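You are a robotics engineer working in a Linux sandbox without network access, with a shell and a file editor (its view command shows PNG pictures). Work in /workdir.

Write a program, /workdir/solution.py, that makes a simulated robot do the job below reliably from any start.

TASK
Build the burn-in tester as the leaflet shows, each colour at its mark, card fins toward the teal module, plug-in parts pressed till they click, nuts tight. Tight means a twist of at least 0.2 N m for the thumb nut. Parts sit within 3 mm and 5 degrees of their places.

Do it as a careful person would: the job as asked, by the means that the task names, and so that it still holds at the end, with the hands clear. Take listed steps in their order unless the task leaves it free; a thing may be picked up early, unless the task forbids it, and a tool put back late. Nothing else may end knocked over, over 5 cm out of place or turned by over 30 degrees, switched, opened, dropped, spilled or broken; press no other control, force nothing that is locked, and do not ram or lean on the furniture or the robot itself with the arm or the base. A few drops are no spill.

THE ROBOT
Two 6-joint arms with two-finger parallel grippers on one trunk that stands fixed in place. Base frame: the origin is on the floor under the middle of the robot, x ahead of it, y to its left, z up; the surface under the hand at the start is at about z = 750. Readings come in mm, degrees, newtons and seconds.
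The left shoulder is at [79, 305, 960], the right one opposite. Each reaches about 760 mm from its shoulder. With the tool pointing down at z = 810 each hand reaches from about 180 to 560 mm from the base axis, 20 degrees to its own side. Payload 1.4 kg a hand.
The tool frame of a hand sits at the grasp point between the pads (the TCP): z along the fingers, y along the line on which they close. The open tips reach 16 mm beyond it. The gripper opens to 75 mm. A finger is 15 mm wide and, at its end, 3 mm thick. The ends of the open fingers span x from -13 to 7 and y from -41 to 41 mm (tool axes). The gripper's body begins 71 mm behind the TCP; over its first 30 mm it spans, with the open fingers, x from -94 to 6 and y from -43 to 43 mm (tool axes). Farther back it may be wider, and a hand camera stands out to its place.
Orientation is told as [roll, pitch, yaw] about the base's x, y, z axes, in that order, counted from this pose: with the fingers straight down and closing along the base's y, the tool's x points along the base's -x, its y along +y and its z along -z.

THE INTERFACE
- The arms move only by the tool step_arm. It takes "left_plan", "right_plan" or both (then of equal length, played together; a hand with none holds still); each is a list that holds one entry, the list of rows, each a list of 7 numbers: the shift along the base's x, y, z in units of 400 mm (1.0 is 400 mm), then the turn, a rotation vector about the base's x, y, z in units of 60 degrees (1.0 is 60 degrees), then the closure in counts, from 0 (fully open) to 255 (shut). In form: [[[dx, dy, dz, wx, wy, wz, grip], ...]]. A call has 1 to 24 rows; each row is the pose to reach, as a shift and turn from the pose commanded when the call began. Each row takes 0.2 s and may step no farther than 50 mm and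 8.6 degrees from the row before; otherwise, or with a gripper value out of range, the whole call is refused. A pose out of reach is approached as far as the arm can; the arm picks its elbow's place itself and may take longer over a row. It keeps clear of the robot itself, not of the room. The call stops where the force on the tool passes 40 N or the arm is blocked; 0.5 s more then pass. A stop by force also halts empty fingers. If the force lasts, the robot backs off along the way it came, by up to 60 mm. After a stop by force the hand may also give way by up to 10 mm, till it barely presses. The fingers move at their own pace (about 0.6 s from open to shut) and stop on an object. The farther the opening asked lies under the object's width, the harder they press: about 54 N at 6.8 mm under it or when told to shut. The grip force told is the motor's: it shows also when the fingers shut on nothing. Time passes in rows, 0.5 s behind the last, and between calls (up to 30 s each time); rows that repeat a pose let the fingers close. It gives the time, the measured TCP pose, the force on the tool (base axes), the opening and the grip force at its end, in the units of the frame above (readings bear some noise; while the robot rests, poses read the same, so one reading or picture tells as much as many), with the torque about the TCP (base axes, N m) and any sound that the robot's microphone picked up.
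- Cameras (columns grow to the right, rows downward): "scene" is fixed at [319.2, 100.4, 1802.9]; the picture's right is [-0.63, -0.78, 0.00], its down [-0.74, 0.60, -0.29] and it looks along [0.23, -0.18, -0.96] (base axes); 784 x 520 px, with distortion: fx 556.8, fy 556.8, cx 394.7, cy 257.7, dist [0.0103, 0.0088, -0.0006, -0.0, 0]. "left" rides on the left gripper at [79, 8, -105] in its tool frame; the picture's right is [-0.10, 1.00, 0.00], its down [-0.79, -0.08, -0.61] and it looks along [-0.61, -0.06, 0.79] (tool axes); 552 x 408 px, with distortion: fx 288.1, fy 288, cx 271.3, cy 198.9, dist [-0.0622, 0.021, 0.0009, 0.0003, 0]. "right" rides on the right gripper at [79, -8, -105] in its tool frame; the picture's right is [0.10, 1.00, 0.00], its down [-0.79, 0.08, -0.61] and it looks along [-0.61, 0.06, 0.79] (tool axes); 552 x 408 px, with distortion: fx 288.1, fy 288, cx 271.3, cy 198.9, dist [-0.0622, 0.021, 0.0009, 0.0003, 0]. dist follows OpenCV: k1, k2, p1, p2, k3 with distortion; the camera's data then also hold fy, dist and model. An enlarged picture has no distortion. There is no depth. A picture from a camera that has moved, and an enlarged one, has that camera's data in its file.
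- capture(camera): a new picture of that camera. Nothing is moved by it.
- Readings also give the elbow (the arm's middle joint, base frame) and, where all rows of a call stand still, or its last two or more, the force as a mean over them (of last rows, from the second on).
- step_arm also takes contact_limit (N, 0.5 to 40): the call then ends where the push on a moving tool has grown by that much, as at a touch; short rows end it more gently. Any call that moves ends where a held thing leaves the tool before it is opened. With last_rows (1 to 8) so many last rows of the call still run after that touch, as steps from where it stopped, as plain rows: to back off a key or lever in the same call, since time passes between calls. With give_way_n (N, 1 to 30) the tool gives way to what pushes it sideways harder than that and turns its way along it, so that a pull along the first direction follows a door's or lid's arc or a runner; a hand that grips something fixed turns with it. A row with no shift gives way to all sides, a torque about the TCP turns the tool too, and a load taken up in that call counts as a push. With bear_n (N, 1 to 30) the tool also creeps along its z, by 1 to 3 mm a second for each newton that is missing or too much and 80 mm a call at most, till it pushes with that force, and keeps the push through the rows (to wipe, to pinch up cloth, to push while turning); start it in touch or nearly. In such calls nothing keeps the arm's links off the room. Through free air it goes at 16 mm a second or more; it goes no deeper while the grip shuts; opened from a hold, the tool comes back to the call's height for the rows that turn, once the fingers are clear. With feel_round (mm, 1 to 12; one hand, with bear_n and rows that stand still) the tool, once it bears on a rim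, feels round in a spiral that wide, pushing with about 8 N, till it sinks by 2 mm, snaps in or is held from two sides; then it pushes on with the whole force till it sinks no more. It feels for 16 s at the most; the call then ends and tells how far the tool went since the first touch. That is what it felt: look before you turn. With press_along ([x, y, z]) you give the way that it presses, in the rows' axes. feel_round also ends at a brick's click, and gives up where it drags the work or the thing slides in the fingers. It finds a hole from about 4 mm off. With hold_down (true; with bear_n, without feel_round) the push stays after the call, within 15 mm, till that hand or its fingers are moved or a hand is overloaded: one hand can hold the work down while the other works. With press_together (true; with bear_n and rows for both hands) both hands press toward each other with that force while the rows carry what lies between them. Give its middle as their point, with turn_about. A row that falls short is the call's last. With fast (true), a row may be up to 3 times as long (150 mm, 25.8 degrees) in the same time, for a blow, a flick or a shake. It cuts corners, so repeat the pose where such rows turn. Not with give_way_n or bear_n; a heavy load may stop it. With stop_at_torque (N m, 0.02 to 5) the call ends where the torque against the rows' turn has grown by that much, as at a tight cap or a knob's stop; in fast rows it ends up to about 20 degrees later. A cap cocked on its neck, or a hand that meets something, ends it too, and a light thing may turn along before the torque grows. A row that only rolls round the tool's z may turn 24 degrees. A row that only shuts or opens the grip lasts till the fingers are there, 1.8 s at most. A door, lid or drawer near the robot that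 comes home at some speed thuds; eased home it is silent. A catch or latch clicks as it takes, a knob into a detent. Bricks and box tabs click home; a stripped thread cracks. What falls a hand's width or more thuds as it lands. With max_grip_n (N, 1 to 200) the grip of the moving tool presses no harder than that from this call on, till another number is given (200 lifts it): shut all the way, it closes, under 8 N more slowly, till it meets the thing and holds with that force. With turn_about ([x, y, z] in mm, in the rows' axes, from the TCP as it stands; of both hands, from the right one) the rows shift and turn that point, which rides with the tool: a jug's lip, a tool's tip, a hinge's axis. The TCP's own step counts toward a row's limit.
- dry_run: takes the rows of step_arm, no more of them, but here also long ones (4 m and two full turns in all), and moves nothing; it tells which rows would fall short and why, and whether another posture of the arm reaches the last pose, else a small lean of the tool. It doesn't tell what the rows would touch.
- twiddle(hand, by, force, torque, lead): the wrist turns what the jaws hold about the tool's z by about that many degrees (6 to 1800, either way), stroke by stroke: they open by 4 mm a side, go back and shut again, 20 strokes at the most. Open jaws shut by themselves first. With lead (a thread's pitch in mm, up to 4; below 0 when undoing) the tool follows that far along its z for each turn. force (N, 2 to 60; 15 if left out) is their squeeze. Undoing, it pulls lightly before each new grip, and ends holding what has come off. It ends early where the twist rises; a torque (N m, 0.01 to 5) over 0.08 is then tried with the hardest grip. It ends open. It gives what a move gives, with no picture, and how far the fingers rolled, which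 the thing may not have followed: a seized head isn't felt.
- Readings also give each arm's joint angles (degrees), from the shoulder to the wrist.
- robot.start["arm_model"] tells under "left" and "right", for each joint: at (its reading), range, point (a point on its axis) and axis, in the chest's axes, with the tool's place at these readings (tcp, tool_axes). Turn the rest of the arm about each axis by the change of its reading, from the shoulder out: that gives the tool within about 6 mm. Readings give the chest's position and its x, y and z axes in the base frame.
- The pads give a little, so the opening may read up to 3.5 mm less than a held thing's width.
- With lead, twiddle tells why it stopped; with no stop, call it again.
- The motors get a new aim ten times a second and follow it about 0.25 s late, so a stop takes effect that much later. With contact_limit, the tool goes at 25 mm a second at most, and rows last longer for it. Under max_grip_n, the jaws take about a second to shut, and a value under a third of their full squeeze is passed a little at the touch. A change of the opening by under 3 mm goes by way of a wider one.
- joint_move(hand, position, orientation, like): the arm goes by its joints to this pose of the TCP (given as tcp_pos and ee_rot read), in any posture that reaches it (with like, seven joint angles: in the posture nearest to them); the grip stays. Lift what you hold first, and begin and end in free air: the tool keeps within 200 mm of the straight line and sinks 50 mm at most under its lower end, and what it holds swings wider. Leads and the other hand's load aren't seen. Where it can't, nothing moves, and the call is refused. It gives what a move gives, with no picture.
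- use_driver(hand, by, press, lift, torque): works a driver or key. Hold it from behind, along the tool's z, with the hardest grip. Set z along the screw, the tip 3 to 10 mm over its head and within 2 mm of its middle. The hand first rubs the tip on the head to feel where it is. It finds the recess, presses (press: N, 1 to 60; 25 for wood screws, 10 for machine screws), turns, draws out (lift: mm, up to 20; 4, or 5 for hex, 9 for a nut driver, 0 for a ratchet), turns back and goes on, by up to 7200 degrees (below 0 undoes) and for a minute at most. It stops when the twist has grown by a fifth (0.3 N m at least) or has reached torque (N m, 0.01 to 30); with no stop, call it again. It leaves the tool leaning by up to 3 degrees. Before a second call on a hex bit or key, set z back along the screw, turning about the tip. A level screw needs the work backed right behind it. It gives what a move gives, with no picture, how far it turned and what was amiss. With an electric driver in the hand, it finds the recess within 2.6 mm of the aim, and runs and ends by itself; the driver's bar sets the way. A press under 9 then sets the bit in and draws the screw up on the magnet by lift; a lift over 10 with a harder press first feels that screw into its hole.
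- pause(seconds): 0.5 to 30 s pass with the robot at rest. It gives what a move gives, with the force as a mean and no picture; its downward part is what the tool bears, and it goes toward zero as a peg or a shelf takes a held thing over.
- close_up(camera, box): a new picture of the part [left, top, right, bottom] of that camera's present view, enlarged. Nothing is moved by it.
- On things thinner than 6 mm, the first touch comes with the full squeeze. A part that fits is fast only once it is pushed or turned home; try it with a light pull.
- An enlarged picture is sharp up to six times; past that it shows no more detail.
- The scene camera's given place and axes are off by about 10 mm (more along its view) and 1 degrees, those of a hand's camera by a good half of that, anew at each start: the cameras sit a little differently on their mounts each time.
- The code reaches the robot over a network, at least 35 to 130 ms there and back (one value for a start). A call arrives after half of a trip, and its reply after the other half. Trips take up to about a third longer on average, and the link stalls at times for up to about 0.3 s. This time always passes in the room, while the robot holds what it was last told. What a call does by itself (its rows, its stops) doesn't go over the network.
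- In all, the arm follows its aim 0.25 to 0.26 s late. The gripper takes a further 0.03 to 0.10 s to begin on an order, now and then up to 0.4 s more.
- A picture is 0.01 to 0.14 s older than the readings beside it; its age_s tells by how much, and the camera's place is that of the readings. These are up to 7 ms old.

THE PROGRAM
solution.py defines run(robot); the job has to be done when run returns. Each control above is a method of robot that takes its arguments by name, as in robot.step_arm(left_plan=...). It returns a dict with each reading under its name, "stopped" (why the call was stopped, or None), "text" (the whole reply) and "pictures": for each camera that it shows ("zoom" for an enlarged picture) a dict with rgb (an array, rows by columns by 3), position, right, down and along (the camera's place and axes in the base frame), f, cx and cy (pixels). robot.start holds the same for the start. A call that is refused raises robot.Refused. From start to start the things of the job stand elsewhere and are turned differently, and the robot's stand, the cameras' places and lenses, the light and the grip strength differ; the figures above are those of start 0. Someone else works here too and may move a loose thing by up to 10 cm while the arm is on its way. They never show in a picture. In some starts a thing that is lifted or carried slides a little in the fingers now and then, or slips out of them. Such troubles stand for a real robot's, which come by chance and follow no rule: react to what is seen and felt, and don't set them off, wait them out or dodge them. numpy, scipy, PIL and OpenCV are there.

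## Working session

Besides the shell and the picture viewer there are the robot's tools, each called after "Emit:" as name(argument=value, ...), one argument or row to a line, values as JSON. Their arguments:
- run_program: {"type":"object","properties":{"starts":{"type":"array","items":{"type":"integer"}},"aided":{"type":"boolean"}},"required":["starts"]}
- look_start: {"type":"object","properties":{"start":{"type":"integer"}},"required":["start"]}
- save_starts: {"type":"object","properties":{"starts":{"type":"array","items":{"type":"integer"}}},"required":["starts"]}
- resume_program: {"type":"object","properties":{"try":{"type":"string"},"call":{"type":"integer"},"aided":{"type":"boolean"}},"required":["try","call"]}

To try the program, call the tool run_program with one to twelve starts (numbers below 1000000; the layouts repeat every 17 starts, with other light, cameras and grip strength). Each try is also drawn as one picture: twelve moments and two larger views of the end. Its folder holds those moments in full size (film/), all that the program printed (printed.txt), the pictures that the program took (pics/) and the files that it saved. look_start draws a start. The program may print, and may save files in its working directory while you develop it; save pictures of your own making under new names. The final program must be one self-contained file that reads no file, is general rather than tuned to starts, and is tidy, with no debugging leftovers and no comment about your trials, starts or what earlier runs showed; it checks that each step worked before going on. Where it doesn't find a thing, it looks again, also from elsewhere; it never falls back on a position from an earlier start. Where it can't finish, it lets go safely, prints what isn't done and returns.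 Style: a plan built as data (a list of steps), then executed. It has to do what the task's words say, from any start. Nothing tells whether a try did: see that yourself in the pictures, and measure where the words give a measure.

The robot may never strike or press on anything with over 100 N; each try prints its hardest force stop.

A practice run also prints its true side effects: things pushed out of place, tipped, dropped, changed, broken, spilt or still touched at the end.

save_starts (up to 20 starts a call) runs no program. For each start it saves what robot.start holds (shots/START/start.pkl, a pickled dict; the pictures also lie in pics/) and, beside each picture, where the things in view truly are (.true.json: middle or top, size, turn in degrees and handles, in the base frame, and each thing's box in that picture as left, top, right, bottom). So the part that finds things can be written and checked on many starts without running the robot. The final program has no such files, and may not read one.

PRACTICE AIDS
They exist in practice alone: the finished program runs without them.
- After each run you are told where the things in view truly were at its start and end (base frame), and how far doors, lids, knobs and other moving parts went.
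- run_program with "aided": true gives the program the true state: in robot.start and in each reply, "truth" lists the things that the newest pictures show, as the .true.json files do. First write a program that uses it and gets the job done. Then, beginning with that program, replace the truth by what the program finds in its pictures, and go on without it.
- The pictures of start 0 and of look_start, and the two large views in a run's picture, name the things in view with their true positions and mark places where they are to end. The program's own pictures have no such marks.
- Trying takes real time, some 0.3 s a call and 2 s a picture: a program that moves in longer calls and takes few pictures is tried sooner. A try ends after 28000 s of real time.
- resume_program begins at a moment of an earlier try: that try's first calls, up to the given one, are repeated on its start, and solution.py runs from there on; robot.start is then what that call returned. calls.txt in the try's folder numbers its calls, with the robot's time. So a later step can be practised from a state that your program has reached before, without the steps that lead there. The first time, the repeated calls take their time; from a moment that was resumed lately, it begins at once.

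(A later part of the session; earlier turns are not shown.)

```bash
cd /workdir; for s in 21 26 28 29 30 31; do echo "=== $s"; grep -E "STEP|DROP|TROUBLE|FOUND|== |set down" runs/033_start$s/log.txt | awk '/STEP 20/{skip=1} /STEP 21/{skip=0} !skip' | grep -v "STEP" | awk '/DROP/{n=7} /TROUBLE/{if(n<3)n=3} n>0{print;n--}' | cut -c1-120 | uniq -f1 | head -32; done; cat /tmp/feas.txt | cut -c1-260
```

```text
=== 21
 345 DROP at row 7
 349 TROUBLE fit relay 2 of 2 the relay slipped out of the fingers
 427  FOUND relay 3.31 [539.8 -430.7 767.8] [0.0 -0.0 1.0]
 436 ==  relay right 28 12 0.00
 769 TROUBLE fit relay 2 of 2 the relay does not go in
 821 TROUBLE fit relay 2 of 2 the relay slipped out of the fingers
 896  FOUND relay 3.06 [540.0 -430.6 770.3] [0.0 -0.0 1.0]
 986  FOUND relay 1.80 [542.6 -434.4 768.6] [0.5 0.5 0.7]
1058 TROUBLE fit relay 1 of 2 the relay is not where it was
1518 TROUBLE fit relay 1 of 2 the relay is nowhere to be seen
2921 ==  fan left 60 24 7.95
2979 ==  fan left 60 30 15.43
2994 DROP at row 1
2996 TROUBLE fit fan 1 of 2 the fan slipped out of the fingers
3099  FOUND fan 2.21 [642.3 202.5 767.0] [-0.9 -0.1 0.5]
3577 TROUBLE fit fan 1 of 2 the relay is nowhere to be seen
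3640  FOUND fan 2.91 [643.2 203.7 767.4] [-0.9 -0.0 0.4]
4097 TROUBLE fit fan 1 of 2 the relay is nowhere to be seen
4164  FOUND fan 2.77 [643.9 202.6 766.6] [-0.9 -0.0 0.4]
4631 TROUBLE fit fan 1 of 2 the relay is nowhere to be seen
4742  FOUND fan 2.02 [650.5 204.3 761.9] [-0.8 -0.2 0.5]
5144 TROUBLE fit fan 1 of 2 the relay is nowhere to be seen
7027 == stage nut right 49 0 [440.0 -310.0 0.0 0.0 0.0 0.0]
7040 DROP at row 8
7043 TROUBLE fit nut 2 of 2 the nut slipped out of the fingers
7100  FOUND fan 2.97 [643.1 203.2 767.5] [-0.9 -0.0 0.4]
7530 TROUBLE fit nut 2 of 2 the relay is nowhere to be seen
7629  FOUND fan 2.12 [649.8 203.8 762.4] [-0.9 -0.2 0.5]
8078 TROUBLE fit nut 2 of 2 the relay is nowhere to be seen
8193  FOUND fan 2.17 [650.4 204.1 762.1] [-0.9 -0.2 0.5]
8640 TROUBLE fit nut 2 of 2 the relay is nowhere to be seen
8707  FOUND fan 2.81 [643.0 201.1 768.6] [-0.9 -0.1 0.4]
=== 26
 167 DROP at row 10
 171 TROUBLE fit module 2 of 2 the teal module slipped out of the fingers
 249  FOUND teal module 2.87 [344.1 -208.8 773.0] [0.4 0.0 0.9]
 259 ==  teal module right 30 18 12.09
 309 ==  grey module right 30 24 6.00
 352 ==  relay right 28 12 0.00
 392 ==  relay right 28 21 6.20
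 453 DROP at row 1
 455 TROUBLE fit fan 2 of 2 the fan slipped out of the fingers
 563  FOUND fan 2.21 [684.7 207.9 786.6] [0.1 -0.1 1.0]
 569 ==  fan left 60 40 14.00
 628 ==  fan left 60 35 20.04
 634 TROUBLE fit fan 1 of 2 the fan has moved
 693  FOUND fan 2.33 [686.5 210.7 787.2] [-0.2 -0.3 0.9]
 705 == stage fan left 30 0 [380.0 110.0 0.0 0.0 0.0 90.0]
 718 TROUBLE fit fan 1 of 2 the fingers missed the fan
 831 TROUBLE fit fan 1 of 2 the right arm was stopped on its way
1277 == stage nut right 47 0 [380.0 -310.0 0.0 0.0 0.0 15.0]
1291 DROP at row 9
1296 TROUBLE fit nut 2 of 2 the nut slipped out of the fingers
1403 TROUBLE fit nut 2 of 2 the right arm was stopped on its way
1475  FOUND fan 2.34 [686.7 210.3 786.6] [0.2 0.3 0.9]
1509  FOUND nut 3.06 [516.5 -292.6 766.7] [-1.0 0.0 0.0]
=== 28
 203 DROP at row 5
 206 TROUBLE fit module 2 of 2 the teal module slipped out of the fingers
 292  FOUND teal module 2.84 [480.2 -219.7 773.3] [-0.2 0.9 0.5]
 330 == stage teal module right -20 0 [350.0 170.0 0.0 0.0 0.0 90.0]
 368 TROUBLE fit module 2 of 2 the right arm was stopped on its way
 760 TROUBLE fit module 2 of 2 the teal module does not go in
1568  set down [-0.2 -1.8 2.7 0.1 0.2 0.1] [-0.8 0.6 3.6] 50.80
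1574 ==  grey module right 30 24 17.60
1778 DROP at row 8
1782 TROUBLE fit fan 1 of 2 the fan slipped out of the fingers
1846  FOUND teal module 3.71 [337.8 -315.6 763.8] [0.0 0.0 -1.0]
1879  FOUND fan 3.70 [633.8 -16.8 758.6] [-1.0 0.0 -0.0]
1888 TROUBLE fit fan 1 of 2 no hand can bring a fan to its seat
1946  FOUND teal module 3.72 [337.7 -315.6 763.3] [0.0 0.0 -1.0]
1982  FOUND fan 3.70 [634.1 -16.6 758.2] [-1.0 0.0 -0.0]
1993 TROUBLE fit fan 1 of 2 no hand can bring a fan to its seat
2057  FOUND teal module 3.71 [338.0 -315.4 763.2] [0.0 0.0 -1.0]
2100  FOUND fan 3.69 [634.0 -16.6 758.3] [-1.0 0.0 -0.0]
2112 TROUBLE fit fan 1 of 2 no hand can bring a fan to its seat
2180  FOUND teal module 3.70 [337.8 -315.4 764.5] [-0.0 -0.0 -1.0]
2218  FOUND fan 3.69 [634.3 -16.5 758.3] [-1.0 0.0 -0.0]
2227 TROUBLE fit fan 1 of 2 no hand can bring a fan to its seat
2691 == stage nut right 45 0 [380.0 -400.0 0.0 0.0 0.0 15.0]
2707 DROP at row 8
2711 TROUBLE fit nut 2 of 2 the nut slipped out of the fingers
2777  FOUND teal module 3.72 [337.9 -315.4 762.8] [0.0 0.0 -1.0]
2813  FOUND fan 3.72 [634.2 -16.5 758.4] [-1.0 0.0 -0.0]
2845  FOUND nut 3.38 [488.9 -396.3 760.3] [-0.0 0.0 1.0]
2851 ==  nut right 24.50 0 6.00
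=== 29
 228 TROUBLE fit module 1 of 2 the grey module is not where it was
 264 ==  grey module right 30 24 6.00
 307 ==  relay right 28 12 0.00
 385 DROP at row 4
 388 TROUBLE fit relay 1 of 2 the relay slipped out of the fingers
 459  FOUND relay 3.14 [584.7 -324.9 767.8] [-0.0 0.0 1.0]
 472 == stage relay right 18 0 [380.0 110.0 0.0 -0.0 -0.0 -120.0]
 496  set down [-1.3 -0.3 -1.0 -0.3 0.2 0.1] [2.1 2.2 3.3] 27.00
 500 ==  relay left 28 12 0.00
 561 ==  fan left 60 40 14.28
 633 DROP at row 6
 636 TROUBLE fit fan 1 of 2 the fan slipped out of the fingers
 697  FOUND fan 3.73 [567.2 -14.4 759.1] [-1.0 0.0 0.0]
 709 == stage fan right -56 0 [320.0 -400.0 0.0 0.0 0.0 -60.0]
 736  set down [-0.2 -0.7 2.1 -0.6 -0.1 -0.2] [-0.6 -1.3 -0.3] 59.10
 741 ==  fan right 60 12 3.52
 932 == stage nut right 38 0 [440.0 -310.0 0.0 0.0 0.0 30.0]
 947 DROP at row 6
 950 TROUBLE fit nut 2 of 2 the nut slipped out of the fingers
1008  FOUND nut 2.71 [595.1 -293.8 762.1] [-0.0 -0.0 -1.0]
1021 == stage nut right -162 0 [470.0 -310.0 14.1 142.8 109.6 0.0]
1046  set down [-1.7 -0.3 5.2 -0.1 0.3 -0.2] [1.0 0.6 5.2] 23.70
1054 == stage nut right -130 0 [291.8 -316.8 12.6 -80.2 61.5 80.2]
1069 TROUBLE fit nut 2 of 2 the fingers missed the nut
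1142  FOUND nut 3.42 [487.1 -284.0 763.5] [0.4 0.0 -0.9]
1154 == stage nut right -180 0 [440.0 -310.0 14.1 173.9 46.6 0.0]
1748 TROUBLE fit nut 2 of 2 the nut does not go in
=== 30
 343 DROP at row 5
 346 TROUBLE fit relay 1 of 2 the relay slipped out of the fingers
 426  FOUND relay 3.53 [545.5 -313.6 762.7] [-1.0 0.0 0.0]
 439 == stage relay right -42 0 [350.0 110.0 0.0 0.0 0.0 -15.0]
 465  set down [0.6 -0.8 -2.5 -0.1 0.5 0.2] [-1.1 -1.5 3.0] 27.00
 469 ==  relay left 28 12 0.00
 522 ==  fan left 60 40 14.00
 636 DROP at row 5
 639 TROUBLE fit fan 1 of 2 the fan slipped out of the fingers
 710  FOUND fan 3.68 [580.4 29.2 781.3] [-0.0 -0.0 1.0]
 721 == stage fan left 34 0 [320.0 110.0 0.0 0.0 0.0 75.0]
 746  set down [0.2 1.0 4.8 0.0 0.1 0.2] [-3.6 0.7 4.9] 59.10
 750 ==  fan right 60 12 3.52
1060 TROUBLE fit fan 1 of 2 the fan does not go in
2111  set down [-0.8 -0.8 1.9 0.1 0.3 0.1] [0.1 1.1 5.9] 59.10
2411 == stage nut right 49 0 [290.0 -280.0 0.0 0.0 0.0 75.0]
2425 DROP at row 9
2430 TROUBLE fit nut 2 of 2 the nut slipped out of the fingers
2496  FOUND fan 3.76 [373.9 -308.5 781.6] [0.0 0.0 1.0]
2535  FOUND nut 3.63 [539.1 -282.8 759.1] [-0.0 0.0 -1.0]
2547 == stage nut right -174 0 [290.0 -310.0 14.1 142.8 -109.6 -0.0]
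2575  set down [-0.4 -0.9 -0.1 -0.2 0.2 0.2] [-1.0 0.4 2.7] 23.40
2585 == stage nut left -130 0 [383.5 296.1 12.6 90.7 52.4 -90.7]
=== 31
 298 DROP at row 9
 303 TROUBLE fit relay 2 of 2 the relay slipped out of the fingers
 382  FOUND relay 3.06 [474.4 -223.2 770.8] [0.0 0.0 1.0]
 389 ==  relay right 21 6 3.00
 450 == stage relay right 36 0 [290.0 110.0 0.0 -0.0 -0.0 -150.0]
 483  set down [-0.7 -0.6 1.3 -0.3 -0.0 -0.0] [3.2 5.3 1.9] 20.10
 487 ==  relay left 28 6 3.00
 621 DROP at row 10
 626 TROUBLE fit fan 1 of 2 the fan slipped out of the fingers
 688  FOUND fan 3.16 [523.6 14.8 765.1] [-1.0 -0.0 0.1]
 698 TROUBLE fit fan 1 of 2 no hand can bring a fan to its seat
 762  FOUND fan 2.57 [524.2 14.3 763.8] [-1.0 0.1 0.1]
 776 TROUBLE fit fan 1 of 2 no hand can bring a fan to its seat
 835  FOUND fan 2.55 [524.1 14.4 763.1] [-1.0 0.1 0.1]
 847 TROUBLE fit fan 1 of 2 no hand can bring a fan to its seat
 918  FOUND fan 2.57 [525.3 14.1 762.7] [-1.0 0.1 0.1]
 933 TROUBLE fit fan 1 of 2 no hand can bring a fan to its seat
1246 == stage nut right 49 0 [350.0 -310.0 0.0 0.0 0.0 30.0]
1264 DROP at row 0
1267 TROUBLE fit nut 2 of 2 the nut slipped out of the fingers
1328  FOUND fan 2.53 [524.2 14.4 763.6] [-1.0 0.1 0.1]
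1372  FOUND nut 3.66 [727.5 -272.1 757.6] [-0.0 0.0 1.0]
1387 == stage nut right 50 0 [350.0 -310.0 0.0 0.0 0.0 15.0]
1411  set down [0.5 -1.2 2.5 0.1 -0.6 -0.1] [-2.8 2.2 2.4] 22.90
1414 ==  nut right 24.50 0 6.00
```

```bash
cd /workdir; grep -A22 " 851 ==  fan" runs/033_start18/log.txt | grep -v miss | cut -c1-130;  grep -E "^ ?(8[5-9][0-9]|9[0-9][0-9]) +(down|in |press|settled)" runs/033_start18/log.txt | cut -c1-120 | head -20; grep -E "RESULT" runs/033_start{19,23,24,29}/log.txt | grep fan | cut -c1-300
```

```text
 851 ==  fan left 60 12 5.42
 859 inspect fan left 1.00 175 [2.8 -3.8 -0.3 -0.0 0.0 0.1]
 862  at [-0.1 -0.5 0.6 0.0 0.0 -0.1] [0.5 0.9 0.8]
 863  gripped [-0.2 -0.4 0.2 0.3 0.3 -0.0] 59.10
 865  lifted 59.10
 873  in hand 1.00 147 [-0.4 -0.0 0.1 0.0 -0.2 0.0]
 874 left chassis 0.83 758 [0.2 0.2 -0.6 0.0 0.1 -0.2] 1.65
 879  in hand 0.86 107 [2.0 -0.4 -0.3 0.6 3.2 -0.0]
 885 left chassis 0.67 438 [1.0 1.8 -0.1 0.2 0.2 0.1] 7.27
 895  settled [0.0 0.0 0.0] [0.0 1.1 18.1 0.1 0.2 0.2]
 873  in hand 1.00 147 [-0.4 -0.0 0.1 0.0 -0.2 0.0]
 879  in hand 0.86 107 [2.0 -0.4 -0.3 0.6 3.2 -0.0]
 895  settled [0.0 0.0 0.0] [0.0 1.1 18.1 0.1 0.2 0.2]
 897  in [0.5 -2.0 14.2 -0.2 -0.2 -0.3] [1.5 -0.5 5.1]
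 902  in hand 0.71 92 [-0.3 -0.0 -0.0 0.1 -0.1 0.0]
 916  settled [0.0 -0.4 0.0] [-0.1 0.7 17.2 0.2 0.1 0.1]
 918  in [0.5 0.7 5.1 0.1 -0.0 0.1] [2.5 -1.5 -0.3]
 920  down [0.5 -0.4 -0.2 -0.1 -0.1 -0.2] [-4.1 3.1 -0.1] 2
 922  press [-0.6 -0.1 -2.4 0.2 0.4 -0.4] [-9.1 6.1 6.7] 0
 925  press [-0.4 0.4 -3.5 -0.0 -0.0 -0.3] [2.5 -2.9 15.3] 0
 928  press [-1.8 -0.2 -5.1 0.1 0.2 -0.5] [-2.4 1.4 19.0] 0
 936  in hand 0.95 86 [-0.2 0.0 -0.1 -0.0 0.0 -0.1]
 952  settled [0.8 -0.4 0.0] [3.5 -1.3 23.3 -0.2 -0.2 0.0]
 955  in [-1.2 -0.1 14.2 0.0 -0.1 -0.1] [-10.0 6.6 3.3]
 960  in hand 0.97 85 [-0.3 0.0 -0.1 0.0 -0.1 0.0]
 973  settled [0.8 -0.4 0.0] [1.1 -0.2 19.2 -0.0 -0.1 -0.1]
 976  in [-2.0 1.1 1.3 0.4 0.7 0.2] [-5.5 4.2 -0.9]
 977  down [-1.2 0.3 -0.5 0.1 0.3 0.2] [-4.0 2.7 -1.8] 2
 980  press [-2.4 0.4 -2.6 0.3 0.5 0.1] [-4.8 3.6 4.7] 0
 982  press [-3.7 0.0 -4.1 0.3 0.4 0.1] [-7.5 5.2 11.4] 0
runs/033_start19/log.txt:1078  RESULT [{'name': 'fan cartridge', 'centre': [462.0, -60.0, 793.0], 'yaw': -89.0, 'tilt': 0, 'foot_top_z': [763.0, 823.0]}] [471.2 -67.6 793.6]
runs/033_start23/log.txt: 524  RESULT [{'name': 'fan cartridge', 'centre': [483.0, -75.0, 793.0], 'yaw': -89.0, 'tilt': 0, 'foot_top_z': [763.0, 823.0]}] [470.4 -83.2 793.6]
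runs/033_start23/log.txt: 700  RESULT [{'name': 'fan cartridge', 'centre': [482.0, -3.0, 793.0], 'yaw': 91.0, 'tilt': 1, 'foot_top_z': [763.0, 823.0]}] [469.4 -10.5 793.6]
runs/033_start24/log.txt: 660  RESULT [{'name': 'fan cartridge', 'centre': [466.0, -69.0, 793.0], 'yaw': -90.0, 'tilt': 0, 'foot_top_z': [763.0, 823.0]}] [469.9 -77.7 793.6]
runs/033_start24/log.txt: 845  RESULT [{'name': 'fan cartridge', 'centre': [466.0, 2.0, 793.0], 'yaw': 90.0, 'tilt': 1, 'foot_top_z': [763.0, 823.0]}] [470.5 -5.3 793.6]
runs/033_start29/log.txt: 621  RESULT [{'name': 'fan cartridge', 'centre': [470.0, -118.0, 793.0], 'yaw': -91.0, 'tilt': 1, 'foot_top_z': [763.0, 823.0]}] [467.5 -121.4 793.6]
runs/033_start29/log.txt: 788  RESULT [{'name': 'fan cartridge', 'centre': [472.0, -46.0, 793.0], 'yaw': 88.0, 'tilt': 0, 'foot_top_z': [763.0, 823.0]}] [470.2 -48.0 793.6]
```

```bash
cd /workdir; ls; wc -l src/*.py; cat /tmp/feas.txt | tail -40
```

```text
dev
old
pics
runs
shots
solution.py
src
src_bak1
src_bak2
src_bak3
src_bak4
src_bak5
start0
   107 src/a_geom.py
   371 src/b_track.py
    79 src/c_models.py
    79 src/d_kin.py
    96 src/e_hand.py
   292 src/f_arm.py
   105 src/g_parts.py
    97 src/h_cell.py
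   183 src/i_plan.py
   382 src/j_survey.py
   246 src/k_skills.py
   213 src/l_fit.py
    72 src/m_run.py
  2322 total
0 lane 18 -> y-74 mo:r30/24$12 mo:r30/24$6 re:r28/12$0 re:r28/18$3 fa:l60/40$15 fa:l60/21$9 ba:[r23/12c31@380,-340 $0]r22/0$10 nu:[r24/51@380,-310 $0]r24/0$6 nu:{r10/0c64}[r24/50@380,110 $0]l24/0$6 14s
1 lane 4 -> y-16 mo:r30/24$6 mo:r30/24$6 re:r28/12$0 re:r28/24$22 fa:l60/24$6 fa:l60/18$8 ba:[r23/12c-19@530,-160 $0]r22/12$10 nu:[r24/50@440,-310 $0]r24/0$6 nu:[r24/51@320,170 $0]l24/0$6 19s
```

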